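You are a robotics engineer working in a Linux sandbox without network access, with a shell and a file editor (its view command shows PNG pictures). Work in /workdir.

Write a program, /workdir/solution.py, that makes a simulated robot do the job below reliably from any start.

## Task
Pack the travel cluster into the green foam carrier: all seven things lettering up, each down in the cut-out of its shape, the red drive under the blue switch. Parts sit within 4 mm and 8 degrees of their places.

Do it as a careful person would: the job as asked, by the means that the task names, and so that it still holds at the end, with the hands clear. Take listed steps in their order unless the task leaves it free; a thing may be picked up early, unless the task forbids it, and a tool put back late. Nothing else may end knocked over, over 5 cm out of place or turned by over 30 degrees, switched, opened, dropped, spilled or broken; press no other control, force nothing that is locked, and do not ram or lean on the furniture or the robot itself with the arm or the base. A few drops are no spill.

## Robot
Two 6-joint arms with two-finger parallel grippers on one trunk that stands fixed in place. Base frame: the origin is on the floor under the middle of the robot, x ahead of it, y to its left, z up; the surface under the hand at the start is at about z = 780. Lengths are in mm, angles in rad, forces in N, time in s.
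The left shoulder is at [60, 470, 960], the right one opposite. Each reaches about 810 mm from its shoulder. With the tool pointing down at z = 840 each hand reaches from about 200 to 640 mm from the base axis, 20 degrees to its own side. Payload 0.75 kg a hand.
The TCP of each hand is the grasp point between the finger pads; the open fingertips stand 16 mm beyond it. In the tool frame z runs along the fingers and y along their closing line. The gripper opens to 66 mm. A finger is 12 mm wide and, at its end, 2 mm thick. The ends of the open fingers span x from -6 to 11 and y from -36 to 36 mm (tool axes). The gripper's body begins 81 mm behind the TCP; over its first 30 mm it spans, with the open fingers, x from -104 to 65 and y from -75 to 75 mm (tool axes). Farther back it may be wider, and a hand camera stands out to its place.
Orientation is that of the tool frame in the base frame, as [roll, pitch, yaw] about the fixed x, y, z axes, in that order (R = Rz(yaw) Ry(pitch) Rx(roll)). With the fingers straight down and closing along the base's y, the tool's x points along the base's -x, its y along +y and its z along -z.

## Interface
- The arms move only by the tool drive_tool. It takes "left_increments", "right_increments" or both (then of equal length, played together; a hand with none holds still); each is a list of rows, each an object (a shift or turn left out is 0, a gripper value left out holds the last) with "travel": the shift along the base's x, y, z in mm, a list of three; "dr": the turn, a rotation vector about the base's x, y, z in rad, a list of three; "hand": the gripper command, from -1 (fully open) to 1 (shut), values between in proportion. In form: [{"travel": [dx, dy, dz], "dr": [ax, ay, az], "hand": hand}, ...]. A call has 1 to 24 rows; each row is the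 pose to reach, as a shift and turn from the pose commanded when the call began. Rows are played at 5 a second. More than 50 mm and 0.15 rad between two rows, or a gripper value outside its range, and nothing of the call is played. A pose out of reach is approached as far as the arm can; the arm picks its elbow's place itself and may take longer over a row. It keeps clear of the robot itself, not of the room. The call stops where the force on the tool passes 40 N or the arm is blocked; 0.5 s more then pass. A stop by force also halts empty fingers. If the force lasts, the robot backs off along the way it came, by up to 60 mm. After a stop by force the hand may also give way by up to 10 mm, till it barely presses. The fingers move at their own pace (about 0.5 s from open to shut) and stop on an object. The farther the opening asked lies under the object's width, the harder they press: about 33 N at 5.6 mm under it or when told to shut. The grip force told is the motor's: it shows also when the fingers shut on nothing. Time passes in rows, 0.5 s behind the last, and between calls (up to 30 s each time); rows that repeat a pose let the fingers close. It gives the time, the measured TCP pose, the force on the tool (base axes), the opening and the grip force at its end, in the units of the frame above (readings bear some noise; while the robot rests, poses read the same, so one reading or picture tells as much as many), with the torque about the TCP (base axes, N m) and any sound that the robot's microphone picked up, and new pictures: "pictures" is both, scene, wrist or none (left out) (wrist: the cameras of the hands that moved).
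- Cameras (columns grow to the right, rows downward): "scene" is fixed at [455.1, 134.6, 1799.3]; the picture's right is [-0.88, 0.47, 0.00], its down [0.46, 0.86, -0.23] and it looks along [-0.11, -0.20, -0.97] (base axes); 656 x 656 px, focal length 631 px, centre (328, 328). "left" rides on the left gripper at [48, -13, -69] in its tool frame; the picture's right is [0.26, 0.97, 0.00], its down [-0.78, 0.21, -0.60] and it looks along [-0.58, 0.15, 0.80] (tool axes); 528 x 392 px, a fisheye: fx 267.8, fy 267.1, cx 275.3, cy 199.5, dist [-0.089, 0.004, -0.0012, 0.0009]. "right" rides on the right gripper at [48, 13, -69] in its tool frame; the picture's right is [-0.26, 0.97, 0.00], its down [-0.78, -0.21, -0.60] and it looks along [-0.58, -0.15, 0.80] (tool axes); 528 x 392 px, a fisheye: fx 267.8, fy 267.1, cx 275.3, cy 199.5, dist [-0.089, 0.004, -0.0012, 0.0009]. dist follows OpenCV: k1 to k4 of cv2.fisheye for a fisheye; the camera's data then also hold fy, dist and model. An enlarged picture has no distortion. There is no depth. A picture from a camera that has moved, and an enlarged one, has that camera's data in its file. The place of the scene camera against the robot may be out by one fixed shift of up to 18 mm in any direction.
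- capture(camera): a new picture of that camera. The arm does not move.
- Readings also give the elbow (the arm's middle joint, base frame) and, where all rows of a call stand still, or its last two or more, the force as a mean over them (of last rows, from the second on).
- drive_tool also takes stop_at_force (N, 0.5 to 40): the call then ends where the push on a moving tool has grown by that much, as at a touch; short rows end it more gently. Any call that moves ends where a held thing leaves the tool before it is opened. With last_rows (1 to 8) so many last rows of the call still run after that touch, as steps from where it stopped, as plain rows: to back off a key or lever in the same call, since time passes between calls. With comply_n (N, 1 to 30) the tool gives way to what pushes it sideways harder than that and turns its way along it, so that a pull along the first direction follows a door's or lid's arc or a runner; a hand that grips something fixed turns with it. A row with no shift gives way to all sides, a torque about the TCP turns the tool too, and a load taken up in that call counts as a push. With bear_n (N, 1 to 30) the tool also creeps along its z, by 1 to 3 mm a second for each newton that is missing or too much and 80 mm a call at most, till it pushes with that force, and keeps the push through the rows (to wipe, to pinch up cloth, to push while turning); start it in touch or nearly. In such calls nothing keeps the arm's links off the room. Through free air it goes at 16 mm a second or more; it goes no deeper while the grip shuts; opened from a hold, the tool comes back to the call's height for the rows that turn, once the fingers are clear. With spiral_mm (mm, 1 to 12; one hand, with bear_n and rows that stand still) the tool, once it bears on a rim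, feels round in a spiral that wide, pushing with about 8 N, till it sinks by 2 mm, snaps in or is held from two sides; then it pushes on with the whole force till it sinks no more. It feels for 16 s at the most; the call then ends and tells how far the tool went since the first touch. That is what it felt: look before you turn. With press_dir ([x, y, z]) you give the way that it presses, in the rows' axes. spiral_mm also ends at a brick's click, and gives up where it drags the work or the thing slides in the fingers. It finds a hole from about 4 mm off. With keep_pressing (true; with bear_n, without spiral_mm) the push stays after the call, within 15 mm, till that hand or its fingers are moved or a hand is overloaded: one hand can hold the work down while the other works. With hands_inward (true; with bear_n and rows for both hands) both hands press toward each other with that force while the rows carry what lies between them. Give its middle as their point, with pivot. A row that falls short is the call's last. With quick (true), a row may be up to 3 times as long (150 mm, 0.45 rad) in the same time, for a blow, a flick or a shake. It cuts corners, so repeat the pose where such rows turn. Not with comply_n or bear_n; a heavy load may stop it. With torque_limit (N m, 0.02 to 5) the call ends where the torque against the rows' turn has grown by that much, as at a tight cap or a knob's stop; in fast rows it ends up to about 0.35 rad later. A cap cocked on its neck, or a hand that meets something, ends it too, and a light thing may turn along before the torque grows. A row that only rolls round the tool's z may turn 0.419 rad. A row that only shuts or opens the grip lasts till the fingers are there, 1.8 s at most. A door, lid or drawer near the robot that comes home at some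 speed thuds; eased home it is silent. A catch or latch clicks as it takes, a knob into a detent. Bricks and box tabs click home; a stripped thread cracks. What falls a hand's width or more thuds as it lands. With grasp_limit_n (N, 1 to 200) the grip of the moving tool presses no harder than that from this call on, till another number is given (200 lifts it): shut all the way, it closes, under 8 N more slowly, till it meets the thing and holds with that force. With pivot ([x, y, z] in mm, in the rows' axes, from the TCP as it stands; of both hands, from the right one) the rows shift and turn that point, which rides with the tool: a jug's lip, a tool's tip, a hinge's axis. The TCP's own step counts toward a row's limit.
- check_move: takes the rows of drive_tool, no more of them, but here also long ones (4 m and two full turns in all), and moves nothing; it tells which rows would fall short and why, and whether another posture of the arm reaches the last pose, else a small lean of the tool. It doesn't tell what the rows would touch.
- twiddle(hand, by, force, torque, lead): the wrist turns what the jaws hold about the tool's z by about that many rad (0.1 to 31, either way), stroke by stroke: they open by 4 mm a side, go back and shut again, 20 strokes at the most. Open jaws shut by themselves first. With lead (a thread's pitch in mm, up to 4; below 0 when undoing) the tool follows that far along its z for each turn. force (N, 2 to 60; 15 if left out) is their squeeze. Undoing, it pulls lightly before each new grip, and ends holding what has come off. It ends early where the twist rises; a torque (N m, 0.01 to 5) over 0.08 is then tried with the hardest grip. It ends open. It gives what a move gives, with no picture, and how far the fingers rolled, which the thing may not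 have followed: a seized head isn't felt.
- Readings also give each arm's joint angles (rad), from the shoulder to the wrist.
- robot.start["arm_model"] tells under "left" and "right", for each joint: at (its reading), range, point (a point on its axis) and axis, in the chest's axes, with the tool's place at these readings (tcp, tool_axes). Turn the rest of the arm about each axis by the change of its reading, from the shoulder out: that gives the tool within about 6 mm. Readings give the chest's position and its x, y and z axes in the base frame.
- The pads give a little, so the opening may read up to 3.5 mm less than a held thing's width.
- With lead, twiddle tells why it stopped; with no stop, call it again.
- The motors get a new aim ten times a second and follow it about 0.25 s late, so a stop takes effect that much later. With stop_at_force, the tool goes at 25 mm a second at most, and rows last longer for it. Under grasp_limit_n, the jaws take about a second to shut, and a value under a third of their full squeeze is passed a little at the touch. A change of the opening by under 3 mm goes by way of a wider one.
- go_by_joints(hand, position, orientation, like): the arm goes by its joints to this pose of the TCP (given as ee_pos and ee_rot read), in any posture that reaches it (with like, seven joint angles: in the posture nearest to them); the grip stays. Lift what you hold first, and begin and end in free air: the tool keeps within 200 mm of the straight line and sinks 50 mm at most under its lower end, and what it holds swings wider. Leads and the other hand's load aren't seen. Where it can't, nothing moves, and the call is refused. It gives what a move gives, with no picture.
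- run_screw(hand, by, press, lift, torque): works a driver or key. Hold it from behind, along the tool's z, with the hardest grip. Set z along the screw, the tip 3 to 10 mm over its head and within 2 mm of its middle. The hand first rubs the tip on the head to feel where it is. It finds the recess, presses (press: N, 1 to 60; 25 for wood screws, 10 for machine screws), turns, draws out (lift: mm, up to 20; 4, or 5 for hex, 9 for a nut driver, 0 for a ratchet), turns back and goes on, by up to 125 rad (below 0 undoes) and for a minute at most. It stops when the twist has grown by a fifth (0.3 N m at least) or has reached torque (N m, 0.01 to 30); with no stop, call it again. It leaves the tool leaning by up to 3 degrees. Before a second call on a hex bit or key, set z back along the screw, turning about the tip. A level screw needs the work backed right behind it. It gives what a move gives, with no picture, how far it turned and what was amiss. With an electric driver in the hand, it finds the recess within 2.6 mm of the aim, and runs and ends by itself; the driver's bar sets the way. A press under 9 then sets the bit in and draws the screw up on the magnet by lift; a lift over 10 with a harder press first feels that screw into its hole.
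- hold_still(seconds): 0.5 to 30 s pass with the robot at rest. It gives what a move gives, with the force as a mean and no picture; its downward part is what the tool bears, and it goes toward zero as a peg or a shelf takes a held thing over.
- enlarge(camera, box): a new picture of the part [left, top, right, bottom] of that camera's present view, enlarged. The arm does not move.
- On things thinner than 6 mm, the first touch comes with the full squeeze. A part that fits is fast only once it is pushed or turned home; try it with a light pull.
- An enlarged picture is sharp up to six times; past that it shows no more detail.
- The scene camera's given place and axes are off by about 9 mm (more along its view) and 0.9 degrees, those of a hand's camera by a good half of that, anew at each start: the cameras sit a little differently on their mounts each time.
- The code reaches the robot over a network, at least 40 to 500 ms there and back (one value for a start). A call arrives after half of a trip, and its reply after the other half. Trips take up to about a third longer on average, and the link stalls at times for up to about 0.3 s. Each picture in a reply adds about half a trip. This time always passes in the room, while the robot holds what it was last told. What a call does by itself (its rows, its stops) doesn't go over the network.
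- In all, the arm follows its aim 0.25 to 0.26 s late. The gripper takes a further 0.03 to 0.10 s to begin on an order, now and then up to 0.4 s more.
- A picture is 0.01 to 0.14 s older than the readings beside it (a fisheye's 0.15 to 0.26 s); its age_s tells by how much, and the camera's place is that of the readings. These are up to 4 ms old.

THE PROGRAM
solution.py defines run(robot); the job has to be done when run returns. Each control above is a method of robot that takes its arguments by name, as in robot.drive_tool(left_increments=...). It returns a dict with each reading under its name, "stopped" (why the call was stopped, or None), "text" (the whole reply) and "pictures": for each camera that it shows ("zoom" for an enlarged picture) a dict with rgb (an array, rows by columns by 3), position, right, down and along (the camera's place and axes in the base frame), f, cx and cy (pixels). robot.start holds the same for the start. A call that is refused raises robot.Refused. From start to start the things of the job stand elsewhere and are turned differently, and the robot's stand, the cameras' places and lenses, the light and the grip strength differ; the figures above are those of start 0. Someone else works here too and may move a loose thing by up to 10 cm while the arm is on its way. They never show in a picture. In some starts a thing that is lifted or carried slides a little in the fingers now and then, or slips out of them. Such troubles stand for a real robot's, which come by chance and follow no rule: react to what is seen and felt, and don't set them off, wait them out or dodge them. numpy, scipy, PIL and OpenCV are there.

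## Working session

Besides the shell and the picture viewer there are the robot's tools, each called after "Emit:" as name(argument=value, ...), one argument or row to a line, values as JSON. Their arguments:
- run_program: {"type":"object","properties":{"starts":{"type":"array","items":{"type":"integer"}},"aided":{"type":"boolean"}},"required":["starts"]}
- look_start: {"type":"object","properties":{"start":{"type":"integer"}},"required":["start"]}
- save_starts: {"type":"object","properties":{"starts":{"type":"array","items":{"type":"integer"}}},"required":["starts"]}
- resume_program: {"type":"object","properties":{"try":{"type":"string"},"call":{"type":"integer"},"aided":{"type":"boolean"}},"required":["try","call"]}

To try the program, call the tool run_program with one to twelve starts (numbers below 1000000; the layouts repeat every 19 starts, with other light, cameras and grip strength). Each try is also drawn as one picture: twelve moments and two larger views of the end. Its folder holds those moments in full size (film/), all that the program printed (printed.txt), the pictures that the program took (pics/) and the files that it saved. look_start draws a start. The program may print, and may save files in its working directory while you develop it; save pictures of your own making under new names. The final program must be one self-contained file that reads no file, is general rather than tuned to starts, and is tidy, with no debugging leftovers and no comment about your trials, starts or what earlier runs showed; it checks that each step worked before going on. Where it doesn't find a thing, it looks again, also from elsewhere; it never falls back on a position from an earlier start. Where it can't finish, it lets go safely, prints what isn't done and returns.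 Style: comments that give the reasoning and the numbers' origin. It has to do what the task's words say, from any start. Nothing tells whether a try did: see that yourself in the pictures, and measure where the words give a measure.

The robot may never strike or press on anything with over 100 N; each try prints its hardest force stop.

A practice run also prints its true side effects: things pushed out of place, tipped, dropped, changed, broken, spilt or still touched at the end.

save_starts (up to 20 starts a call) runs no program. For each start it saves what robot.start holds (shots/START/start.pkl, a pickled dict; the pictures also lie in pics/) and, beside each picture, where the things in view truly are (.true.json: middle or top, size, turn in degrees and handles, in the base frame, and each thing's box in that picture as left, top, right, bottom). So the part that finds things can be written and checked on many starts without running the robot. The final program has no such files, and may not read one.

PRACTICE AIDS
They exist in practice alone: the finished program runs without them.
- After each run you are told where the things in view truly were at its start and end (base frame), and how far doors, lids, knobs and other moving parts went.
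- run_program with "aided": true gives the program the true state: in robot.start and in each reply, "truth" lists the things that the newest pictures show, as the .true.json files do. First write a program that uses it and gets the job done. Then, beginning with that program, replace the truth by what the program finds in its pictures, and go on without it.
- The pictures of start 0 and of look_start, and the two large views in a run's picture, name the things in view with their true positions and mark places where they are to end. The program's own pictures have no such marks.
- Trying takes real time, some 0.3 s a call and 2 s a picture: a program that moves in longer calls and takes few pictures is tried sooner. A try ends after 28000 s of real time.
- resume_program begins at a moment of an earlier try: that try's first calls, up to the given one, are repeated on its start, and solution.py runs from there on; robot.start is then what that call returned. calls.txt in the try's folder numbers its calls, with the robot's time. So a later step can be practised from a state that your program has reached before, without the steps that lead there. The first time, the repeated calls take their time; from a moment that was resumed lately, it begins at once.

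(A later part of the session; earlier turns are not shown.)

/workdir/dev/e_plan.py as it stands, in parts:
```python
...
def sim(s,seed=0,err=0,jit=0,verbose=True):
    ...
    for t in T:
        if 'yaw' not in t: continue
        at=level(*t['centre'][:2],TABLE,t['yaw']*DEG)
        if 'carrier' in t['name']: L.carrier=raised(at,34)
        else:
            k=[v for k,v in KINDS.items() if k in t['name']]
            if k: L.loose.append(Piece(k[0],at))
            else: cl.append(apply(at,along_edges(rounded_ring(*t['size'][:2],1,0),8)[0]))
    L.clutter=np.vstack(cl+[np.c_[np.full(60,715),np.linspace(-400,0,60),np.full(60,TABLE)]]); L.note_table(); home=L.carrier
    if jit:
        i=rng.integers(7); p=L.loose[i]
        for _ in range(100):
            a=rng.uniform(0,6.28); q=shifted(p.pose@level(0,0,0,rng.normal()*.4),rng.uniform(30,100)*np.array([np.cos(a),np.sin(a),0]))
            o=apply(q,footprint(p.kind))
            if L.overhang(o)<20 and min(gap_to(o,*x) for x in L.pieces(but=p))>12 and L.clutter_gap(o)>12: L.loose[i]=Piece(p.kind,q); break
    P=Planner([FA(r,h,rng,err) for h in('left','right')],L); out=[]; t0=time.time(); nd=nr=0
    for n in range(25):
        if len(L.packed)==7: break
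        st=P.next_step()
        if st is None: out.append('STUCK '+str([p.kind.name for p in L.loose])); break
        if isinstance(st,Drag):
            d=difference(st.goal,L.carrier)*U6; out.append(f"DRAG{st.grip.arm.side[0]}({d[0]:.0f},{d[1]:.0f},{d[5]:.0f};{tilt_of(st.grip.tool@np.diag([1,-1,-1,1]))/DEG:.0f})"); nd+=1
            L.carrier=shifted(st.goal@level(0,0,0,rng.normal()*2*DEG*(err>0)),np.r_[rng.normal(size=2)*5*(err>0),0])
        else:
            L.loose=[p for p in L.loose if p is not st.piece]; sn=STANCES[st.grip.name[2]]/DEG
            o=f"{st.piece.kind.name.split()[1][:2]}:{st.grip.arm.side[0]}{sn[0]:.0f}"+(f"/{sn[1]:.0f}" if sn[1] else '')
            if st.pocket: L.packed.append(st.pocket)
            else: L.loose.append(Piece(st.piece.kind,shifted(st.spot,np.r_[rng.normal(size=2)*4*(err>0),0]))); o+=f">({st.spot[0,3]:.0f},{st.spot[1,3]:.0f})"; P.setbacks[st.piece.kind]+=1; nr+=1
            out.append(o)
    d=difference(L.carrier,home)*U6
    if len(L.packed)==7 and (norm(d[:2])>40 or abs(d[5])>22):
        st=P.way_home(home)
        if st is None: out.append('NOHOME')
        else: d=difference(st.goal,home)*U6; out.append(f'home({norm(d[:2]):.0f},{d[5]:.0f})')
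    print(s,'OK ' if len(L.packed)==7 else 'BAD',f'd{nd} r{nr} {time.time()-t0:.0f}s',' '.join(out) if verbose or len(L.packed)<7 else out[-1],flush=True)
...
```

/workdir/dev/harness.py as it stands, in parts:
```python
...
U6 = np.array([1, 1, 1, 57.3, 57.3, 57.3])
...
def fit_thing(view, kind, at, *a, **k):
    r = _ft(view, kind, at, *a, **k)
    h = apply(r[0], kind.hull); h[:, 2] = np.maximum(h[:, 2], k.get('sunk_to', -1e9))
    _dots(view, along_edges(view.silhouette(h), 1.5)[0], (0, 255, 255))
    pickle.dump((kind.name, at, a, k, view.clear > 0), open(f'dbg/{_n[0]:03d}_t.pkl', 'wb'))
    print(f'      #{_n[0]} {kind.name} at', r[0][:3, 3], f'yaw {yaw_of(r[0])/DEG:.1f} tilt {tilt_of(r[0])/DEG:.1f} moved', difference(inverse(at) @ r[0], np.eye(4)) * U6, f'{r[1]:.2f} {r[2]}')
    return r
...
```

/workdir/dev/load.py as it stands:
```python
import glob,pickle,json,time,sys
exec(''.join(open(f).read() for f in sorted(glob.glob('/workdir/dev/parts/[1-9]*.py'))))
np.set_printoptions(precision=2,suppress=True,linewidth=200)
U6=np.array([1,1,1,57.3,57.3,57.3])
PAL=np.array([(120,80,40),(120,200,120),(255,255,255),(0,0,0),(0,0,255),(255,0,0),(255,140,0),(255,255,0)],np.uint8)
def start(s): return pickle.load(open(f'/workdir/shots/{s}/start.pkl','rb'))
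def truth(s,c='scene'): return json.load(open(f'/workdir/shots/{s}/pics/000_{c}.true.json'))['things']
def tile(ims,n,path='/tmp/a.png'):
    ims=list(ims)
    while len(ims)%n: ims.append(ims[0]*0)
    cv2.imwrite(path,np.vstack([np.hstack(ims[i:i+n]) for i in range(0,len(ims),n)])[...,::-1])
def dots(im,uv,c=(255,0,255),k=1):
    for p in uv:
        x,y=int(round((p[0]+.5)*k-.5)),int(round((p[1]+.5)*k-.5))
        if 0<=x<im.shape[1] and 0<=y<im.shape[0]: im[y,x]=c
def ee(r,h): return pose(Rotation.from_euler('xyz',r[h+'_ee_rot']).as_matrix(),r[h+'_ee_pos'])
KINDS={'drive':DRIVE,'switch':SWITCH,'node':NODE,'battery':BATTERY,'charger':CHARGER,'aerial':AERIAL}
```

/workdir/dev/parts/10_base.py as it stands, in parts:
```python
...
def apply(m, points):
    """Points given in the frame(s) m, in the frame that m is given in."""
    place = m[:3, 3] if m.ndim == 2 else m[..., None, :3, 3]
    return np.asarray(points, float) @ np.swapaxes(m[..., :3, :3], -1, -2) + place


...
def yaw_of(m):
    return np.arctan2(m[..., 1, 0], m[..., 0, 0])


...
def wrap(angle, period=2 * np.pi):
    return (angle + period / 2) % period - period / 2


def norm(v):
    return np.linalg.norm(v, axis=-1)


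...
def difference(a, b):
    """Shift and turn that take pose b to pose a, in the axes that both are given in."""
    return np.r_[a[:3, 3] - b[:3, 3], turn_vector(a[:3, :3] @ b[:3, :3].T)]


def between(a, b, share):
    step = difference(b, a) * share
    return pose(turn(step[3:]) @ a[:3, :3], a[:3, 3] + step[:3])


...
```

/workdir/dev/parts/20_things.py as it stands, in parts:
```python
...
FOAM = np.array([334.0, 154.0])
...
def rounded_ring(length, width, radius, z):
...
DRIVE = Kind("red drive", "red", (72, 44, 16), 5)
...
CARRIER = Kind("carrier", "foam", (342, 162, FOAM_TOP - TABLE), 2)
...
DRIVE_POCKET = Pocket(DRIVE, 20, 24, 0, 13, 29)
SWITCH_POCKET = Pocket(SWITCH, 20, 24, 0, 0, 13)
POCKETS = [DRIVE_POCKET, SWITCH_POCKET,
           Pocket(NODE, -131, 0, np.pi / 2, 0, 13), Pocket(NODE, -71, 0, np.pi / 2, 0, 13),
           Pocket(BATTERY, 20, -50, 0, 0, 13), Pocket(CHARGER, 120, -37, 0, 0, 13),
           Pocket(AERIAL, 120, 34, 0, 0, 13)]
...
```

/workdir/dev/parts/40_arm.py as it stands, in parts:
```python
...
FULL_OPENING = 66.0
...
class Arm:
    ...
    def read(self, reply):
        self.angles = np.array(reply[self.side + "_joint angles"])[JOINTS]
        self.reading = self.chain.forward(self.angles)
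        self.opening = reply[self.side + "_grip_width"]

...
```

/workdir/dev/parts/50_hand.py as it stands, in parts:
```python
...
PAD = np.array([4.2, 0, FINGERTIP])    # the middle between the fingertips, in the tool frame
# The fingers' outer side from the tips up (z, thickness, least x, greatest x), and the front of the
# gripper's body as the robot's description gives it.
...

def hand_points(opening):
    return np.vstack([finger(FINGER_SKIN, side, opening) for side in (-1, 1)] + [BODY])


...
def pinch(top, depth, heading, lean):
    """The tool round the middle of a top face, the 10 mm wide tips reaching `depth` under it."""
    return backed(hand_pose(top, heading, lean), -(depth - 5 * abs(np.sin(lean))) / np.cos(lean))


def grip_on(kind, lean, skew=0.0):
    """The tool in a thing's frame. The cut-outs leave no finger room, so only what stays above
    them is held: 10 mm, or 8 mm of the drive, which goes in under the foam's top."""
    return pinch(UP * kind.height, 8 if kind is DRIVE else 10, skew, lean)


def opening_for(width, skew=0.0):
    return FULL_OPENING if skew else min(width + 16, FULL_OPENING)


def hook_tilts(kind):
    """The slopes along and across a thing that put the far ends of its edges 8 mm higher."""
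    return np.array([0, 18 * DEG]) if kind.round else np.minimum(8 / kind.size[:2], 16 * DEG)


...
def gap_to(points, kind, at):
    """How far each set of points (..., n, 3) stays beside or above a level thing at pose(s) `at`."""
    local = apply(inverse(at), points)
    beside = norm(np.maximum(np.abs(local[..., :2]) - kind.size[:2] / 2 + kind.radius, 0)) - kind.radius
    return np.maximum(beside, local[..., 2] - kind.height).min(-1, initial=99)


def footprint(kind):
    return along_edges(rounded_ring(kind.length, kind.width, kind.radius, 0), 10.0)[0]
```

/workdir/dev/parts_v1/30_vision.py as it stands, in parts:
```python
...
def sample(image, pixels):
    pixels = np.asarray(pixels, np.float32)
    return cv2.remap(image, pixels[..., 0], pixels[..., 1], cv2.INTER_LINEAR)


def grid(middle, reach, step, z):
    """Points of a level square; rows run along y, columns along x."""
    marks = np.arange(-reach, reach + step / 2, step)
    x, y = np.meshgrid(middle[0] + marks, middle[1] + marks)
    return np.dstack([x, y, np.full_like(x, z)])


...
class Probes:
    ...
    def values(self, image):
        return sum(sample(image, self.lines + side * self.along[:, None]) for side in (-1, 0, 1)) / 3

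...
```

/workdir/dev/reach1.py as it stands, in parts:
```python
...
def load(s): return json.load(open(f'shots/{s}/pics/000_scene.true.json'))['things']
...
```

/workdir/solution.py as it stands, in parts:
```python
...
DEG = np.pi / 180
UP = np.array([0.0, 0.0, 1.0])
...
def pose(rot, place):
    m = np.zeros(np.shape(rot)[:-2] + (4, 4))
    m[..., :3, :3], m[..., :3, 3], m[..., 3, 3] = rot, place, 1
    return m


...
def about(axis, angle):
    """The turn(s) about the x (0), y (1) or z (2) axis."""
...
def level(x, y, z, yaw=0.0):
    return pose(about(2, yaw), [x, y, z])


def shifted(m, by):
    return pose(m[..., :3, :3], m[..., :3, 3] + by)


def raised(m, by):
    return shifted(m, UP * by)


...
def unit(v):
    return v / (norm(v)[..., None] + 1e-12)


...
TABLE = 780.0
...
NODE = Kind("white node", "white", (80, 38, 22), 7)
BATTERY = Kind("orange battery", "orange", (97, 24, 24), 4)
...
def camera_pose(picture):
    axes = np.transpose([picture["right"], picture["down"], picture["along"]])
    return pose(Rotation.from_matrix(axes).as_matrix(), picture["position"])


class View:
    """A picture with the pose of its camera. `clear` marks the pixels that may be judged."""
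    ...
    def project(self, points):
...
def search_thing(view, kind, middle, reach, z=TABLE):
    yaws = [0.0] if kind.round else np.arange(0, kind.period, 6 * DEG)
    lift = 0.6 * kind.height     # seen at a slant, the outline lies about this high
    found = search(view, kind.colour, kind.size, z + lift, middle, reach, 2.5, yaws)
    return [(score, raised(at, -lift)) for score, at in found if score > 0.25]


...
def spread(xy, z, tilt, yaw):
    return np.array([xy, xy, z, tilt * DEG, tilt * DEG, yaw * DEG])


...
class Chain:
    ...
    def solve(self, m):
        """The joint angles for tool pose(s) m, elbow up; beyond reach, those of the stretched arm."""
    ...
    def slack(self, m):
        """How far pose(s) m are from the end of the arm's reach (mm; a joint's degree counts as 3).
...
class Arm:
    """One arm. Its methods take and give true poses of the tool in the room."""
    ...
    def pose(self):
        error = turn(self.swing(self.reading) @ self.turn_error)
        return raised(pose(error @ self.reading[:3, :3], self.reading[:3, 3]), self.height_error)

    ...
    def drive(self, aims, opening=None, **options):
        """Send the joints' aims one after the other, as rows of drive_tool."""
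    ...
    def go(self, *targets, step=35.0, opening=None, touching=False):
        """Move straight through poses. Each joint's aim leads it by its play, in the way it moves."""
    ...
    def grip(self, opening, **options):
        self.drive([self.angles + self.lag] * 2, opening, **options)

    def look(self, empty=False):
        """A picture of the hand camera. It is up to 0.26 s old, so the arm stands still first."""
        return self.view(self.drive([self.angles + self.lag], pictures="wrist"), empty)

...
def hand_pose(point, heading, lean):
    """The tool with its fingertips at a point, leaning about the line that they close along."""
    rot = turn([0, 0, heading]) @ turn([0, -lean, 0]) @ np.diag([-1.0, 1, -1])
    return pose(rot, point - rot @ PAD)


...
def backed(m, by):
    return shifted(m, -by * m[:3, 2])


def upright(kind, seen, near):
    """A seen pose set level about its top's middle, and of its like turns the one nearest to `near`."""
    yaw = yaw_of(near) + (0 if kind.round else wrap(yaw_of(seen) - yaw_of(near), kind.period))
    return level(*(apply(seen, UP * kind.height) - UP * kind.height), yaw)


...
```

```bash
cd /workdir/dev; cat > t_rake.py <<'E'
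def run(robot):
    arms = {h: Arm(robot, h) for h in ('left', 'right')}
    def true(key):
        c = max([t for t in robot.capture(camera='scene')['truth'] if key in t['name']], key=lambda t: t['centre'][0])
        print('TRUE', c['name'], c['centre'], c['size'], c['yaw'])
        return level(*c['centre'][:2], TABLE, c['yaw'] * DEG)
    for h, sg in (('left', 1), ('right', -1)): arms[h].go(hand_pose(np.array([220, 520 * sg, 1100]), 0, 0))
    arm = arms['left']
    if true('node')[1, 3] < 0:
        for name, rot in (('side', about(2, -0.8) @ about(0, np.pi / 2) @ about(1, np.pi / 2)), ('top', about(2, -0.8) @ about(1, np.pi / 2))):
            m = pose(rot, [520, 100, 1020]); print(arm.slack(m))
            arm.drive(list(np.linspace(arm.angles, arm.chain.solve(m), 20)[1:]))
            p = robot.capture(camera='scene')['pictures']['scene']; v = View(p, camera_pose(p)); c = v.project(backed(arm.pose, 70)[:3, 3])
            z = robot.enlarge(camera='scene', box=[int(c[0] - 110), int(c[1] - 110), int(c[0] + 110), int(c[1] + 110)])['pictures']['zoom']
            pickle.dump((z, arm.pose), open(name + '.pkl', 'wb'))
        arm.drive(list(np.linspace(arm.angles, arm.chain.solve(hand_pose(np.array([220, 520, 1100]), 0, 0)), 20)[1:]))
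    for key, kind in (('node', NODE), ('battery', BATTERY)):
        at = true(key); arm = arms['left' if at[1, 3] > 0 else 'right']
        out = unit((at[:3, 3] - arm.chain.shoulder) * [1, 1, 0]); b = np.arctan2(out[1], out[0])
        head = max((b + np.pi + d * DEG for d in (-25, 25)), key=lambda h: arm.slack(pinch(at[:3, 3] + UP * kind.height, 0, h, -30 * DEG)))
        def tool(depth, back=0): return shifted(pinch(at[:3, 3] + UP * kind.height, 0, head, -30 * DEG), -depth * UP - back * out)
        arm.go(raised(backed(tool(0), 60), 40), backed(tool(0), 60), opening=40)
        for reach, back in ((100, 25), (30, 12)):
            view = arm.look(empty=True)
            at = upright(kind, fit_thing(view, kind, search_thing(view, kind, at[:3, 3], reach, at[2, 3])[0][1], spread(15, 8, 4, 15), (24, 16, 11, 7, 4, 3, 2))[0])
            arm.go(backed(tool(0), back), step=12)
        arm.grip(6)
        arm.go(tool(5), step=6, touching=True)
        arm.go(tool(5, 45), step=8, touching=True); true(key); print(robot.hold_still(seconds=0.5)[arm.side + '_wrist_force'])
        arm.go(tool(5, 90 if kind is NODE else 50), step=8, touching=True); true(key)
        arm.go(raised(arm.pose, 60), step=12); true(key)
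        arm.go(hand_pose(np.array([220, 520 * (1 if arm.side == 'left' else -1), 1100]), 0, 0))
E
cat parts/[1-5]*.py harness.py t_rake.py > ../solution.py
```

```text
(no output)
```

Emit:
run_program(
  starts=[13,17],
  aided=true,
)

```text
start 13: the program crashed; ended at 24 s after 11 calls; force stops 0; side effects: none; picture: runs/015_start13/film.png
truly, at the start (base frame, mm): green foam carrier middle [415.0, 55.0, 797.0], turned -90.0 degrees; red pocket drive middle [354.0, -271.0, 788.0], turned 109.0 degrees; blue pocket switch middle [382.0, 300.0, 791.0], turned 34.0 degrees; white slim node middle [280.0, 279.0, 791.0], turned -73.0 degrees; white slim node middle [623.0, 62.0, 791.0], turned 90.0 degrees; orange battery middle [554.0, -189.0, 792.0], turned 65.0 degrees; black charger middle [449.0, -315.0, 794.0], turned -148.0 degrees; yellow puck aerial middle [376.0, -409.0, 791.0], turned -14.0 degrees; foam wedge middle [556.0, -313.0, 789.0], turned -90.0 degrees; router lead usb plug middle [715.0, -140.0, 784.0], turned 37.0 degrees
truly, at the end (base frame, mm): green foam carrier middle [415.0, 55.0, 797.0], turned -90.0 degrees; red pocket drive middle [354.0, -271.0, 788.0], turned 109.0 degrees; blue pocket switch middle [382.0, 300.0, 791.0], turned 34.0 degrees; white slim node middle [280.0, 279.0, 791.0], turned -73.0 degrees; white slim node middle [623.0, 62.0, 791.0], turned 90.0 degrees; orange battery middle [554.0, -189.0, 792.0], turned 65.0 degrees; black charger middle [449.0, -315.0, 794.0], turned -148.0 degrees; yellow puck aerial middle [376.0, -409.0, 791.0], turned -14.0 degrees; power bank middle [825.0, 80.0, 788.0], turned -90.0 degrees; charge level button middle [830.0, 80.0, 798.0],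 slid to -0.0 (shut 0.0, open 1.0); router lead usb plug middle [715.0, -140.0, 784.0], turned 37.0 degrees; foam wedge middle [556.0, -313.0, 789.0], turned -90.0 degrees; thin foam sliver middle [620.0, -366.0, 781.0], turned -90.0 degrees
truly, parts that move: charge level button slides from 0 (shut) to 1 (open) mm: -0 at the start, -0 to -0 on the way, -0 at the end
    go left [ 224.2  520.  1116. ] miss [ 2.4 -0.  -2.8  0.6 -0.1  0.1] open 65.9 
    go right [ 224.2 -520.  1116. ] miss [-0.  -2.4 -4.2 -0.9  0.1  0. ] open 65.9 
TRUE white slim node [623.0, 62.0, 791.0] [80.0, 38.0, 22.0] 90.0
TRUE white slim node [623.0, 62.0, 791.0] [80.0, 38.0, 22.0] 90.0
    go left [580.7  70.2 868.2] miss [ 1.7 -1.7 12.9 -1.9 -2.7  0.2] open 40.0 
      #1 white node at [623.7  48.1 787.6] yaw 86.0 tilt 8.2 moved [ 3.4  2.2  7.6 -8.  -1.9  1.9] 0.96 169
    go left [595.5  52.5 845.3] miss [-0.1 -3.5  3.3 -0.2 -0.3 -0.4] open 40.0 
      #2 white node at [622.9  49.9 788.1] yaw 86.2 tilt 1.7 moved [ 2.3  0.2  0.8 -1.3 -1.2 -3.8] 0.98 120
    go left [603.6  53.1 834.7] miss [ 1.4  0.2  0.5  0.2 -0.1 -0.3] open 40.0 
Traceback (most recent call last):
  File "solution.py", line 858, in run
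    arm.go(tool(5), step=6, touching=True)
    ~~~~~~^^^^^^^^^^^^^^^^^^^^^^^^^^^^^^^^
  File "solution.py", line 828, in _go2
    _go(self, *t, **k)
    ~~~^^^^^^^^^^^^^^^
  File "solution.py", line 674, in go
    raise Trouble(f"the {self.side} arm does not reach there")
<run_path>.Trouble: the left arm does not reach there

start 17: the program ran to its end; ended at 96 s after 49 calls; force stops 0; side effects: none; picture: runs/015_start17/film.png
truly, at the start (base frame, mm): green foam carrier middle [572.0, 125.0, 797.0], turned 3.0 degrees; red pocket drive middle [378.0, -22.0, 788.0], turned -180.0 degrees; blue pocket switch middle [560.0, 397.0, 791.0], turned -106.0 degrees; white slim node middle [452.0, 397.0, 791.0], turned 25.0 degrees; white slim node middle [621.0, -96.0, 791.0], turned 116.0 degrees; orange battery middle [460.0, -149.0, 792.0], turned -127.0 degrees; black charger middle [555.0, -315.0, 794.0], turned 120.0 degrees; yellow puck aerial middle [429.0, -241.0, 791.0], turned 7.0 degrees; foam wedge middle [606.0, -213.0, 789.0], turned -90.0 degrees
truly, at the end (base frame, mm): green foam carrier middle [572.0, 125.0, 797.0], turned 3.0 degrees; red pocket drive middle [378.0, -22.0, 788.0], turned -180.0 degrees; blue pocket switch middle [560.0, 397.0, 791.0], turned -106.0 degrees; white slim node middle [452.0, 397.0, 791.0], turned 25.0 degrees; white slim node middle [621.0, -96.0, 791.0], turned 119.0 degrees; orange battery middle [436.0, -169.0, 792.0], turned -127.0 degrees; black charger middle [555.0, -315.0, 794.0], turned 120.0 degrees; yellow puck aerial middle [429.0, -241.0, 791.0], turned 7.0 degrees
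truly, parts that move: charge level button slides from 0 (shut) to 1 (open) mm: -0 at the start, -0 to -0 on the way, -0 at the end
.9 -0.  -0. ] open 66.0 
TRUE white slim node [621.0, -96.0, 791.0] [80.0, 38.0, 22.0] 116.0
32.66666320028326
20.780064848653566
TRUE white slim node [621.0, -96.0, 791.0] [80.0, 38.0, 22.0] 116.0
    go right [ 578.4 -102.5  868.2] miss [ 4.5 -0.5 17.   1.6 -1.6 -0.2] open 40.0 
      #1 white node at [622.5 -94.4 782.2] yaw 115.1 tilt 1.1 moved [ 0.6  3.6  2.2 -1.1  0.   1.1] 0.82 144
    go right [596.8 -98.4 840.1] miss [ 1.8 -1.   2.9  0.  -0.8  0.2] open 40.0 
      #2 white node at [622.4 -94.  781.3] yaw 115.0 tilt 1.5 moved [ 1.4  1.8 -0.9 -1.5  0.2  1. ] 0.99 147
    go right [603.  -97.  827.9] miss [-1.4 -0.7 -1.4 -0.4  0.2  0.2] open 40.0 
    go right [608.9 -96.1 812.6] miss [-1.1 -0.8 -5.5  0.   0.6 -0.3] open 6.0 T
    go right [ 571.5 -121.1  812.6] miss [-0.6  0.6 -3.9 -0.   0.4 -0.2] open 6.0 T
TRUE white slim node [621.0, -96.0, 791.0] [80.0, 38.0, 22.0] 119.0
[15.1, 12.7, -5.4]
    go right [ 534.1 -146.   812.6] miss [-1.5 -0.  -6.  -0.1  0.6 -0.1] open 6.0 T
TRUE white slim node [621.0, -96.0, 791.0] [80.0, 38.0, 22.0] 119.0
    go right [ 535.4 -146.   878.4] miss [ 0.9 -1.3 -4.3 -0.1  0.2 -0.2] open 6.0 
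TRUE white slim node [621.0, -96.0, 791.0] [80.0, 38.0, 22.0] 119.0
    go right [ 224.2 -520.  1116. ] miss [ -2.9  -2.3 -12.    0.5  -2.5   0.2] open 6.0 
TRUE orange battery [460.0, -149.0, 792.0] [97.0, 24.0, 24.0] -127.0
    go right [ 440.9 -187.6  870.2] miss [ 3.8  1.   4.2  1.3 -1.4 -0.6] open 40.0 
      #3 orange battery at [ 459.4 -148.4  777.1] yaw 51.5 tilt 0.9 moved [-0.5 -0.8 -2.9  0.6 -0.6 -2.5] 1.00 186
    go right [ 448.2 -171.7  837. ] miss [ 2.2 -1.6  3.5  0.2 -0.6 -0.1] open 40.0 
      #4 orange battery at [ 458.4 -148.1  778.4] yaw 52.0 tilt 0.7 moved [-0.7 -0.5  1.4  0.5  0.5 -2. ] 1.00 186
    go right [ 450.3 -165.1  827.1] miss [ 3.2 -0.9  0.1  0.2  0.1 -0.1] open 40.0 
    go right [ 452.9 -159.7  811.7] miss [-3.4 -1.8 -5.8 -0.8  1.1  0.4] open 6.2 T
    go right [ 417.8 -187.9  811.7] miss [-5.5 -2.9 -6.5 -0.8  1.5 -0. ] open 6.0 T
TRUE orange battery [439.0, -166.0, 792.0] [97.0, 24.0, 24.0] -127.0
[10.0, 6.5, -2.9]
    go right [ 413.9 -191.   811.7] miss [-5.8 -2.7 -6.1 -1.   1.3  0.1] open 6.0 T
TRUE orange battery [437.0, -168.0, 792.0] [97.0, 24.0, 24.0] -127.0
    go right [ 419.4 -188.6  877.6] miss [-2.  -1.6 -1.7 -0.2  0.4  0.1] open 6.0 
TRUE orange battery [436.0, -169.0, 792.0] [97.0, 24.0, 24.0] -127.0
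    go right [ 224.2 -520.  1116. ] miss [-2.9 -4.2 -7.9 -0.5 -2.4 -0.4] open 6.0
```

```bash
cd /workdir/dev; python3 - <<'E'
exec(open('load.py').read())
ims=[]
for n in ('side','top'):
    z,m=pickle.load(open(f'../runs/015_start17/{n}.pkl','rb')); v=View(z,camera_pose(z),np.zeros(3,np.float32))
    print(z['rgb'].shape)
    a=np.arange(-130,130,.35); b=np.arange(-220,40,.35); A,B=np.meshgrid(a,b)
    P=np.dstack([A,0*A,B]) if n=='side' else np.dstack([0*A,A,B])
    im=sample(z['rgb'],v.project(apply(m,P))); im=(255*(im/255.)**0.6).astype(np.uint8)
    for t in range(-120,130,20):
        x=int((t+130)/.35); im[::4,x]=(255,255,0); cv2.putText(im,str(t),(x-14,735),0,.4,(255,255,255))
    for t in range(-200,40,20):
        y=int((t+220)/.35); im[y,::4]=(255,255,0); cv2.putText(im,str(t),(0,y),0,.4,(255,255,255))
    ims.append(im)
tile(ims,2)
E
```

```text
(656, 656, 3)
(656, 656, 3)
```

View /tmp/a.png

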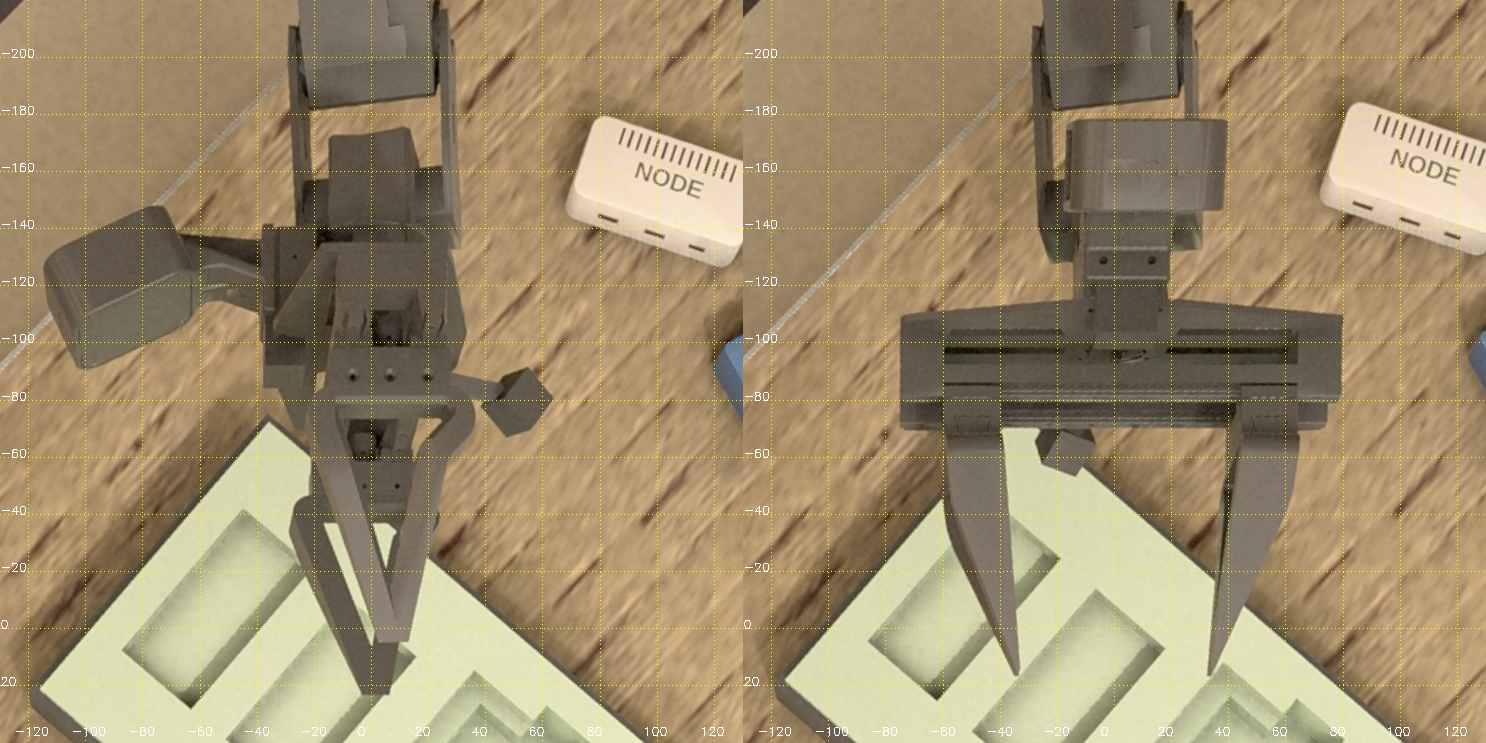

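```bash
cd /workdir/dev; python3 - <<'E'
s=open('parts/50_hand.py').read()
a=s.index("# The fingers' outer side"); b=s.index('def hand_points')
s=s[:a]+'''# From enlarged side views: a finger from the tip up (z, thickness, least x, greatest x), then the
# front edges of the fingers' rail, of the housing on the hand's back and of the camera.
FINGER_PROFILE = [(16, 2, -1, 9), (11, 4, -3, 10), (6, 7, -4, 11), (0, 10, -7, 12), (-8, 13, -10, 14),
                  (-20, 19, -14, 16), (-40, 28, -21, 20)]
FINGER_SKIN = np.array([(x, y, z) for z, thick, *xs in FINGER_PROFILE for x in xs for y in (0, thick)])
BODY = np.array([(x, y, -78) for x in (-24, 34) for y in (-77, -50, 50, 77)]
                + [(x, y, z) for x, z in [(-104, -92), (-85, -98), (60, -68)] for y in np.linspace(-28, 28, 5)])


'''+s[b:]
s=s.replace('def grip_on(kind, lean, skew=0.0):','def grip_on(kind, lean):').replace('else 10, skew, lean)','else 10, 0.0, lean)')
s=s.replace('''def opening_for(width, skew=0.0):
    return FULL_OPENING if skew else min(width + 16, FULL_OPENING)''','''def opening_for(width):
    return min(width + 16, FULL_OPENING)''')
s+='''

def slanted_grips(kind):
    """(cost, tool, opening): grips that only straddle a thing, and so reach farther than a square one.

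    The fingers may meet it askew and off its middle, and one may be higher than the other."""
    ends = max(kind.length / 2 - 20, 0)
    for lean, skew, roll, along, opening in itertools.product(
            (0, -20, -30, -38), range(-40, 41, 10), range(-18, 19, 6), (-ends, 0, ends),
            (opening_for(kind.width), FULL_OPENING)):
        tool = pose(about(2, skew * DEG) @ about(0, roll * DEG), [along, 0, 0]) @ hand_pose(0, 0, lean * DEG)
        fingers = apply(tool, hand_points(opening)[:-len(BODY)]).reshape(2, -1, 3)
        lowest = fingers[..., 2].min(1)
        # The lower fingertip comes to 2 mm over the table, and the hand's middle to the thing's top.
        shift = UP * (2 - lowest.min())
        shift += about(2, skew * DEG)[:, 1] * np.tan(roll * DEG) * (0.8 * kind.height - shift[2])
        if lowest.max() + shift[2] < kind.height - 5 and gap_to(fingers + shift, kind, np.eye(4)).min() > 4:
            yield (roll / 6) ** 2 + (skew / 20) ** 2 + (lean / 25) ** 2 + abs(along) / 20, shifted(tool, shift), opening
'''
open('parts/50_hand.py','w').write(s)
E
cat > parts/60_plan.py <<'E'


# ---------------------------------------------------------------- choosing the next step
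# Much of the carrier and some things lie beyond the reach of an upright hand. So a hand may lean,
# a thing may be set down for the other hand, and the carrier may be drawn nearer. Each way has a
# cost that stands for its risk; a step that costs NEVER or more cannot be made.

NEVER = 100.0
SET_DOWN_COST, DRAG_COST, RETURN_COST = 6.0, 6.0, 3.0
LEANS = np.array([0, -10, 10, -20, -26, -33]) * DEG
LEAN_COSTS = (LEANS / (12 * DEG)) ** 2
STEEPEST = 37 * DEG     # at this lean the housing is only 22 mm higher than the fingertips
CLUTTER_TOP = TABLE + 25

Piece = namedtuple("Piece", "kind pose")
Grip = namedtuple("Grip", "arm tool opening width name")     # tool: in the frame of what is taken
Carry = namedtuple("Carry", "piece grip pocket spot")        # into the pocket, or else to the spot
Drag = namedtuple("Drag", "piece grip goal")                 # of the piece, or else of the carrier
Option = namedtuple("Option", "cost step later in_way")      # for a piece and its pocket


class Layout:
    """What lies where, as far as it is known."""

    def __init__(self):
        self.carrier, self.home, self.table, self.loose, self.packed = None, None, None, [], []
        self.clutter = np.zeros((0, 3))     # points of the table that other things cover

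    def note_start(self):
        """The table's edge is hard to see, but all between the things is surely table."""
        points = np.vstack([apply(at, footprint(kind)) for kind, at in self.pieces()])
        self.home, self.table = self.carrier, ConvexHull(points[:, :2]).equations

    def overhang(self, points):
        return (points[..., :2] @ self.table[:, :2].T + self.table[:, 2]).max((-1, -2))

    def astray(self, carriers):
        """How far carrier pose(s) are from where it stood, as a share of 5 cm or of 30 degrees."""
        return np.maximum(norm(carriers[..., :2, 3] - self.home[:2, 3]) / 50,
                          np.abs(wrap(yaw_of(carriers) - yaw_of(self.home))) / (30 * DEG))

    def packed_pieces(self, carrier, but=None):
        return [Piece(pocket.kind, carrier @ pocket.floor) for pocket in self.packed if pocket is not but]

    def pieces(self, but=None):
        return ([piece for piece in self.loose if piece is not but] + self.packed_pieces(self.carrier)
                + [carrier_piece(self.carrier)])

    def on_carrier(self, at):
        return gap_to(at[None, :3, 3] * [1, 1, 0], *carrier_piece(self.carrier)) < 0

    def clutter_gap(self, points):
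        beside = cKDTree(self.clutter[:, :2]).query(points[..., :2], distance_upper_bound=99)[0]
        return np.maximum(beside, points[..., 2] - CLUTTER_TOP).min(-1)


def carrier_piece(at):
    return Piece(CARRIER, raised(at, -CARRIER.height))


def reach_cost(arm, tools):
    """14 mm of reach are kept for what the scene camera errs, also 60 mm higher, on the way there."""
    slack = arm.slack(raised(tools, 60))
    return np.maximum(35 - slack, 0) / 8 + (slack < 14) * (NEVER + (14 - slack) / 4)


def room_cost(points, pieces):
    gap = np.min([gap_to(points, *piece) for piece in pieces] + [np.full(points.shape[:-2], 99)], 0)
    return np.maximum(12 - gap, 0) / 1.5 + (gap < 2) * NEVER


def keeps_off(gaps, least):
    """Whether each way, given by its gaps from first to last, keeps a gap or at least its first one."""
    return gaps.min(-1) >= np.minimum(least, gaps[..., 0] - 2)


class Planner:
    def __init__(self, arms, layout):
        self.arms, self.layout = arms, layout
        self.setbacks = Counter()     # failures by a grip's name; each makes that grip dearer
        self.set_downs = Counter()    # by kind

    def hand_room_cost(self, tools, opening, pieces):
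        """A shadow may pass for clutter, so clutter alone forbids no grip."""
        points = apply(tools, hand_points(opening))
        return room_cost(points, pieces) + 2 * np.maximum(12 - self.layout.clutter_gap(points), 0)

    def grip_costs(self, kind, poses, pieces=None):
        """The costs of holding a thing at these poses, by [pose, arm, lean, like turn]."""
        tools = poses[:, None, None] @ kind.like_turns @ np.array([grip_on(kind, lean) for lean in LEANS])[:, None]
        costs = np.stack([reach_cost(arm, tools) for arm in self.arms], 1)
        if pieces is not None:
            some, room = costs.min(1) < NEVER, np.zeros(tools.shape[:3])
            room[some] = self.hand_room_cost(tools[some], opening_for(kind.width), pieces)
            costs += room[:, None]
        return costs

    def lean_costs(self, kind):
        return LEAN_COSTS + [[5 * self.setbacks[kind, arm.side, lean] for lean in range(len(LEANS))]
                             for arm in self.arms]

    def pick_costs(self, piece, among_others=True):
        pieces = self.layout.pieces(but=piece)
        if self.layout.on_carrier(piece.pose):
            pieces = pieces[:-1]      # the fingertips then stop at the foam's top
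        costs = self.grip_costs(piece.kind, piece.pose[None], pieces if among_others else None)[0]
        return costs + self.lean_costs(piece.kind)[..., None]

    def place_costs(self, pocket, carriers):
        too_steep = hook_tilts(pocket.kind)[0] - LEANS > STEEPEST
        return self.grip_costs(pocket.kind, carriers @ pocket.rim).min(-1) + 10 * NEVER * too_steep

    def grip(self, kind, costs):
        """The cheapest grip of costs by [arm, lean, like turn]."""
        arm, lean, like = np.unravel_index(np.argmin(costs), costs.shape)
        return Grip(self.arms[arm], kind.like_turns[like] @ grip_on(kind, LEANS[lean]),
                    opening_for(kind.width), kind.width, (kind, self.arms[arm].side, lean))

    def handles(self):
        """(cost, grip) for dragging: on the outer wall beside an empty cut-out, or on a packed thing."""
        layout, holds = self.layout, []
        for pocket in POCKETS[1:]:
            if pocket in layout.packed:
                holds += [(raised(pocket.floor @ like, pocket.kind.height), pocket.kind.width, pocket)
                          for like in pocket.kind.like_turns]
                continue
            middle, half = pocket.rim[:2, 3], np.abs(pocket.rim[:2, :2]) @ pocket.size / 2
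            for axis, way in itertools.product((0, 1), (-1, 1)):
                wall = CARRIER.size[axis] / 2 - way * middle[axis] - half[axis]
                if wall < 42:
                    place = middle + np.eye(2)[axis] * way * (half[axis] + wall / 2)
                    place[0] += 30 * (pocket is SWITCH_POCKET)     # beside the notch
                    holds += [(level(*place, 0, (axis + like) * np.pi / 2), wall, pocket) for like in (1, 3)]
        for (top, width, pocket), lean in itertools.product(holds, LEANS):
            tool = top @ pinch(0, 8, 0, lean)
            others = [piece for piece in layout.packed_pieces(layout.carrier, but=pocket) if piece.kind is not DRIVE]
            cost = (lean / (17 * DEG)) ** 2 + (pocket in layout.packed) + self.hand_room_cost(
                layout.carrier @ tool, opening_for(width), others + layout.loose)
            for arm in self.arms:
                grip = Grip(arm, tool, opening_for(width), width, (pocket, arm.side))
                whole = cost + reach_cost(arm, layout.carrier @ tool) + 5 * self.setbacks[grip.name]
                if whole < NEVER:
                    yield whole, grip

    def drags(self, shifts):
        """For shifts (x, y, yaw) of the carrier: its ways as six poses each, their costs and grips."""
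        layout = self.layout
        steps = shifts[:, None] * np.linspace(0, 1, 6)[:, None]
        ways = pose(about(2, yaw_of(layout.carrier) + steps[..., 2]), layout.carrier[:3, 3] + steps * [1, 1, 0])
        costs, grips = np.full(len(ways), np.inf), np.full(len(ways), None)
        # The carrier trails the hand by up to 10 mm and 4 degrees, hence the 25 mm.
        free = keeps_off(gap_to(layout.clutter, CARRIER, ways), 25)
        free &= layout.overhang(apply(ways[:, -1], rounded_ring(*FOAM, 0, 0)[::5])) < 40
        for cost, grip in sorted(self.handles(), key=lambda handle: handle[0])[:24]:
            new = np.full(len(ways), np.inf)
            new[free] = cost + reach_cost(grip.arm, ways[free][:, [2, 4, 5]] @ grip.tool).max(1)
            for better in np.flatnonzero((new < costs) & (new < NEVER)):
                costs[better], grips[better] = new[better], grip
        return ways, costs, grips

    def spots(self, kind, pieces):
        """Poses for a thing on the table, 20 mm clear of the pieces and the clutter."""
        layout = self.layout
        yaws = np.arange(0, kind.period - 0.01, np.pi / 8)
        points = grid((450, 0), 560, 16, TABLE).reshape(-1, 3)
        points = points[layout.overhang(points[:, None]) < -10]
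        poses = pose(about(2, np.repeat(yaws, len(points))), np.tile(points, (len(yaws), 1)))
        for piece in reversed(pieces):
            poses = poses[gap_to(apply(poses, footprint(kind)), *piece) > 20]
        outlines = apply(poses, footprint(kind))
        return poses[(layout.overhang(outlines) < 2) & (layout.clutter_gap(outlines) > 20)]

    def relay(self, piece, places, way=()):
        """(cost, step) of setting a thing down where a hand can go on with it, off the carrier's way."""
        kind, picks = piece.kind, self.pick_costs(piece)
        pieces = self.layout.pieces(but=piece) + [carrier_piece(at) for at in way]
        spots = self.spots(kind, pieces)
        if not len(spots):
            return np.inf, None
        for near in (None, pieces):     # first by reach alone, then the best of those with the hand's room
            holds = self.grip_costs(kind, spots, near).min(-1)
            costs = ((holds + picks.min(-1)).min((1, 2)) + (holds + places + self.lean_costs(kind)).min((1, 2))
                     + norm(spots[:, :2, 3] - piece.pose[:2, 3]) / 200)
            order = np.argsort(costs)[:120]
            spots, holds, costs = spots[order], holds[order], costs[order]
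        return (costs[0] + SET_DOWN_COST * (1 + self.set_downs[kind] / 2),
                Carry(piece, self.grip(kind, picks + holds[0][..., None]), None, spots[0]))

    def pull(self, piece):
        """The step that slides a thing to where it can be lifted, or None."""
        (kind, at), others, best = piece, self.layout.pieces(but=piece), (NEVER, None)
        costs, tools, openings = (np.array(part) for part in zip(*slanted_grips(kind)))
        tools = kind.like_turns[:, None] @ tools
        for arm in self.arms:
            back = np.arctan2(*(arm.chain.shoulder - at[:3, 3])[1::-1])
            shifts = np.array([about(2, back + aside * DEG)[:, 0] * length
                               for aside in range(-75, 76, 15) for length in (40, 60, 80, 100, 120)])
            steps = shifts[:, None] * np.linspace(0, 1, 5)[:, None]
            outlines = apply(at, footprint(kind)) + steps[:, :, None]
            gaps = np.min([gap_to(outlines, *other) for other in others] + [self.layout.clutter_gap(outlines)], 0)
            goals = np.array([shifted(at, shift) for shift in shifts])
            ends = (self.grip_costs(kind, goals, others).min(-1) + LEAN_COSTS).min((1, 2)) + norm(shifts) / 30
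            ends += NEVER * ~keeps_off(gaps, 15)
            starts = costs + reach_cost(arm, at @ tools)
            for like, number in list(zip(*np.unravel_index(np.argsort(starts, None), starts.shape)))[:30]:
                tool, name = tools[like, number], (kind, arm.side, like, number)
                hands = np.array([at, between(at, goals[ends.argmin()], 0.5), goals[ends.argmin()]]) @ tool
                cost = (costs[number] + ends.min() + 5 * self.setbacks[name] + reach_cost(arm, hands).max()
                        + self.hand_room_cost(hands, openings[number], others).max())
                if cost < best[0]:
                    best = cost, Drag(piece, Grip(arm, tool, openings[number], kind.width, name), goals[ends.argmin()])
        return best[1]

    def option(self, piece, pocket, ways, shared):
        """How a piece gets into a pocket now, and what it would cost after each way of the carrier."""
        kind, places = piece.kind, self.place_costs(pocket, ways[:, -1])
        costs = self.pick_costs(piece) + places[0][..., None]
        cost, step = costs.min(), Carry(piece, self.grip(kind, costs), pocket, None)
        if cost > SET_DOWN_COST:
            cost, step = min((cost, step), self.relay(piece, places[0]), key=lambda pair: pair[0])
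        picks = self.pick_costs(piece, among_others=False).min(-1)
        legs = picks.min(1)[:, None] + (places + self.lean_costs(kind)).min(2)[:, None]    # [way, arm, next arm]
        relayed = (legs + (1 - np.eye(2)) * np.where(shared, 3, NEVER)[:, None, None]).min((1, 2)) + SET_DOWN_COST
        in_way = ~keeps_off(gap_to(apply(piece.pose, footprint(kind)), CARRIER, ways), 30)
        in_way &= ~self.layout.on_carrier(piece.pose)
        later = np.where(in_way, relayed + 1, np.minimum((picks + places).min((1, 2)), relayed))
        return Option(cost, step, np.r_[cost, later[1:]], in_way)

    def next_step(self):
        """The first step of the cheapest plan that packs some things, drags once and packs the rest."""
        layout = self.layout
        for piece in layout.loose:
            if self.pick_costs(piece, among_others=False).min() >= NEVER and self.pull(piece):
                return self.pull(piece)
        marks = np.arange(-160, 161, 20)
        shifts = np.array(sorted(itertools.product(marks[:11], marks, np.arange(-45, 46, 15) * DEG), key=norm))
        ways, totals, grips = self.drags(shifts)
        totals += DRAG_COST + norm(shifts * [1, 1, 120]) / 25 + RETURN_COST * (layout.astray(ways[:, -1]) > 0.8)
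        totals[0] = 0     # the first way is to stay
        ways, grips, totals = (values[np.isfinite(totals)] for values in (ways, grips, totals))

        # A thing can change hands only where the carrier leaves room in the reach of both.
        shared = self.spots(NODE, [])
        shared = shared[self.grip_costs(NODE, shared)[:, :, :4].min((2, 3)).max(1) < NEVER][::3]
        shared = gap_to(apply(shared, footprint(NODE)[::3]), CARRIER, ways[:, -1:]).max(1, initial=0) > 25
        options = {(number, pocket): self.option(piece, pocket, ways, shared)
                   for number, piece in enumerate(layout.loose) for pocket in POCKETS
                   if pocket.kind is piece.kind and pocket not in layout.packed}

        plans = []
        nodes = [pair for pair in options if pair[1].kind is NODE]     # they may go into either cut-out
        count = min(len({number for number, _ in nodes}), len({pocket for _, pocket in nodes}))
        for some in itertools.combinations(nodes, count):
            if len(set(sum(some, ()))) == 2 * count:
                chosen = {pocket: option for (number, pocket), option in options.items()
                          if (number, pocket) in some or pocket.kind is not NODE}
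                first = {pocket: option.cost < np.minimum(option.later + 1.5, NEVER) for pocket, option in chosen.items()}
                if SWITCH_POCKET in first and DRIVE_POCKET not in layout.packed:
                    first[SWITCH_POCKET] &= first.get(DRIVE_POCKET, False)
                sums = totals + sum(np.where(first[pocket], option.cost, option.later) for pocket, option in chosen.items())
                plans += [(sums[way], way, chosen, first) for way in np.argsort(sums)[:8] if sums[way] <= sums[0]]
        for _, way, chosen, first in sorted(plans, key=lambda plan: plan[0]):
            ready = [option for pocket, option in chosen.items() if first[pocket][way]
                     and (pocket is not SWITCH_POCKET or DRIVE_POCKET in layout.packed)]
            if ready:
                return min(ready, key=lambda option: option.cost).step
            blockers = [(option.step.piece, pocket) for pocket, option in chosen.items() if option.in_way[way]]
            if way and not blockers:
                return Drag(None, grips[way], ways[way, -1])
            for piece, pocket in blockers:
                cost, step = self.relay(piece, self.place_costs(pocket, ways[way, -1:])[0], ways[way, 1:])
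                if cost < NEVER:
                    return step
        # What is hemmed in by its neighbours may still be slid free.
        return next(filter(None, (self.pull(piece) for piece in layout.loose
                                  if self.pick_costs(piece).min() >= NEVER)), None)

    def way_home(self):
        """The drag that brings the carrier nearest to where it stood, or None."""
        layout = self.layout
        whole = difference(layout.home, layout.carrier)[[0, 1, 5]]
        shares = (1, 0.8, 0.6, 0.4, 0.2)
        ways, costs, grips = self.drags(np.array([whole * [x, y, yaw] for x, y, yaw in itertools.product(shares, repeat=3)]))
        for kind, at in layout.loose:
            costs[~keeps_off(gap_to(apply(at, footprint(kind)), CARRIER, ways), 25)] = np.inf
        best = np.argmin(costs + 20 * layout.astray(ways[:, -1]))
        return Drag(None, grips[best], ways[best, -1]) if np.isfinite(costs[best]) else None
E
python3 - <<'E'
s=open('/workdir/dev/e_plan.py').read()
s=s.replace('L.note_table(); home=L.carrier','L.note_start(); home=L.carrier')
s=s.replace('''        if isinstance(st,Drag):
''','''        if isinstance(st,Drag) and st.piece:
            L.loose=[p for p in L.loose if p is not st.piece]+[Piece(st.piece.kind,st.goal)]
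            out.append(f"PULL{st.grip.arm.side[0]}{difference(st.goal,st.piece.pose)[:2].round()}{(Rotation.from_matrix((st.grip.tool@np.diag([-1,1,-1,1]))[:3,:3]).as_euler('ZXY',degrees=True)).round()}")
        elif isinstance(st,Drag):
''')
s=s.replace('sn=STANCES[st.grip.name[2]]/DEG','sn=[LEANS[st.grip.name[2]]/DEG,0]').replace('P.setbacks[st.piece.kind]+=1','P.set_downs[st.piece.kind]+=1')
s=s.replace('''    d=difference(L.carrier,home)*U6
    if len(L.packed)==7 and (norm(d[:2])>40 or abs(d[5])>22):
        st=P.way_home(home)
        if st is None: out.append('NOHOME')
        else: d=difference(st.goal,home)*U6; out.append(f'home({norm(d[:2]):.0f},{d[5]:.0f})')''','''    for _ in range(3):
      if len(L.packed)==7 and L.astray(L.carrier)>0.8:
        st=P.way_home()
        if st is None: out.append('NOHOME')
        else: L.carrier=st.goal; out.append(f'home({L.astray(st.goal):.1f})')''')
open('/workdir/dev/e_plan.py','w').write(s)
E
export OMP_NUM_THREADS=1; (python3 e_plan.py "range(0,10)" > /tmp/p1 2>&1 & python3 e_plan.py "range(10,19)" > /tmp/p2 2>&1; wait); cat /tmp/p1 /tmp/p2
```

```text
0 OK  d1 r1 9s no:l0 ae:l-20 no:r-26 dr:r0>(322,-32) dr:l0 sw:l0 DRAGl(-60,-100,-45;20) ba:r0 ch:r0 home(0.0)
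1 OK  d1 r1 8s no:l0 ba:l-20 no:r-26 ae:r-10>(434,-32) ae:l-20 DRAGl(-80,-140,-15;10) dr:r-10 sw:l-10 ch:r-20 home(0.0)
2 OK  d1 r3 10s no:l0 dr:r0>(306,-32) dr:l0 sw:l0 ba:r0>(354,-48) ba:l-10 ae:r-20>(370,-64) ae:l-20 DRAGl(-20,-20,15;0) no:r-10 ch:l-26
3 OK  d1 r1 6s no:l0 ba:r0 ae:r0 DRAGl(-20,0,15;0) dr:r-10 no:r-10 sw:l-26 ch:r-33>(562,-224) ch:r0
4 OK  d2 r1 10s ae:l-10 DRAGl(-100,40,15;10) no:l-10 ch:r-10>(338,32) ch:l0 DRAGl(-80,-100,0;0) no:r-10 dr:r-20 sw:l0 ba:r-26 home(0.0)
5 OK  d1 r1 7s ae:r-10 ba:l-20 DRAGl(-60,-80,-30;0) dr:r0 no:r10 ch:r-20 sw:l-20 no:l-20>(290,-112) no:r10 home(0.0)
6 OK  d0 r2 8s dr:l0 sw:l0 no:l0 ba:l-10 no:l10 ch:r0>(338,-16) ch:l0 ae:r0>(306,-32) ae:l0
7 OK  d1 r2 11s no:l0 no:r0>(354,0) no:l0 dr:r0>(386,-240) DRAGl(-120,-60,-45;0) ba:r0 ch:r0 ae:r0 dr:r-10 sw:l-20 home(0.6)
8 OK  d1 r1 6s ba:r0>(354,-48) ba:l-10 DRAGl(-40,20,30;0) ae:r0 no:l-10 ch:r-20 no:l-26 dr:r-20 sw:l0 home(0.0)
9 OK  d1 r1 8s no:r-10 no:l-10 dr:r0>(514,-320) DRAGr(-80,-80,-30;26) ba:r0 ch:r0 dr:r-10 ae:r-20 sw:l-26 home(0.0)
10 OK  d1 r1 6s no:l0 ch:r-10 DRAGl(-60,-60,0;0) ae:r0 ba:r-10 dr:r-10 sw:l0 no:r-26>(466,48) no:l-10 home(0.0)
11 OK  d1 r1 8s no:r-10 DRAGr(-100,-40,-30;0) ba:r0 dr:r0 ch:r0 ae:r-20 no:l-20 sw:l0>(370,96) sw:r-20 home(0.8)
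12 OK  d1 r3 10s dr:l-26 sw:l-26 ch:r-10>(402,-16) ch:l-10 ba:r0>(402,-48) ba:l-20 DRAGl(-60,20,45;0) no:l-10 ae:r-33 no:r0>(402,-64) no:l-20 home(0.0)
13 OK  d0 r0 4s PULLl[-76.  93.][ -0. -12.  38.] no:l0 ch:r0 ae:r-10 no:l-10 ba:r-10 dr:r-20 sw:l-10
14 OK  d1 r2 9s DRAGl(-100,-120,45;10) dr:r0 ch:r0 ae:r0 no:r-10 ba:r-10 sw:l0>(402,48) sw:r-20 no:l0>(402,48) no:r-20 home(1.2) NOHOME NOHOME
15 OK  d1 r0 5s no:l0 ba:r0 ch:r0 ae:r0 dr:r-10 DRAGl(-40,0,15;0) no:r-20 sw:l-20
16 OK  d1 r0 7s DRAGr(-140,-80,-30;0) no:r0 ba:r0 no:l0 dr:r0 ch:r-10 sw:l-20 ae:r-20 home(0.6)
17 OK  d1 r4 13s PULLr[-90.  79.][150.  12.  30.] no:l0 dr:l-20 sw:l-20 DRAGl(-60,140,45;0) ba:r0>(370,0) ba:l0 ae:r0>(370,0) ae:l0 ch:r0>(370,-32) ch:l-10 no:l-33>(418,48) no:l0 home(0.5)
18 OK  d1 r0 7s no:r0 ba:r0 dr:r-10 DRAGr(-20,20,-15;0) no:l10 ch:r-10 sw:l-20 ae:r-26
```

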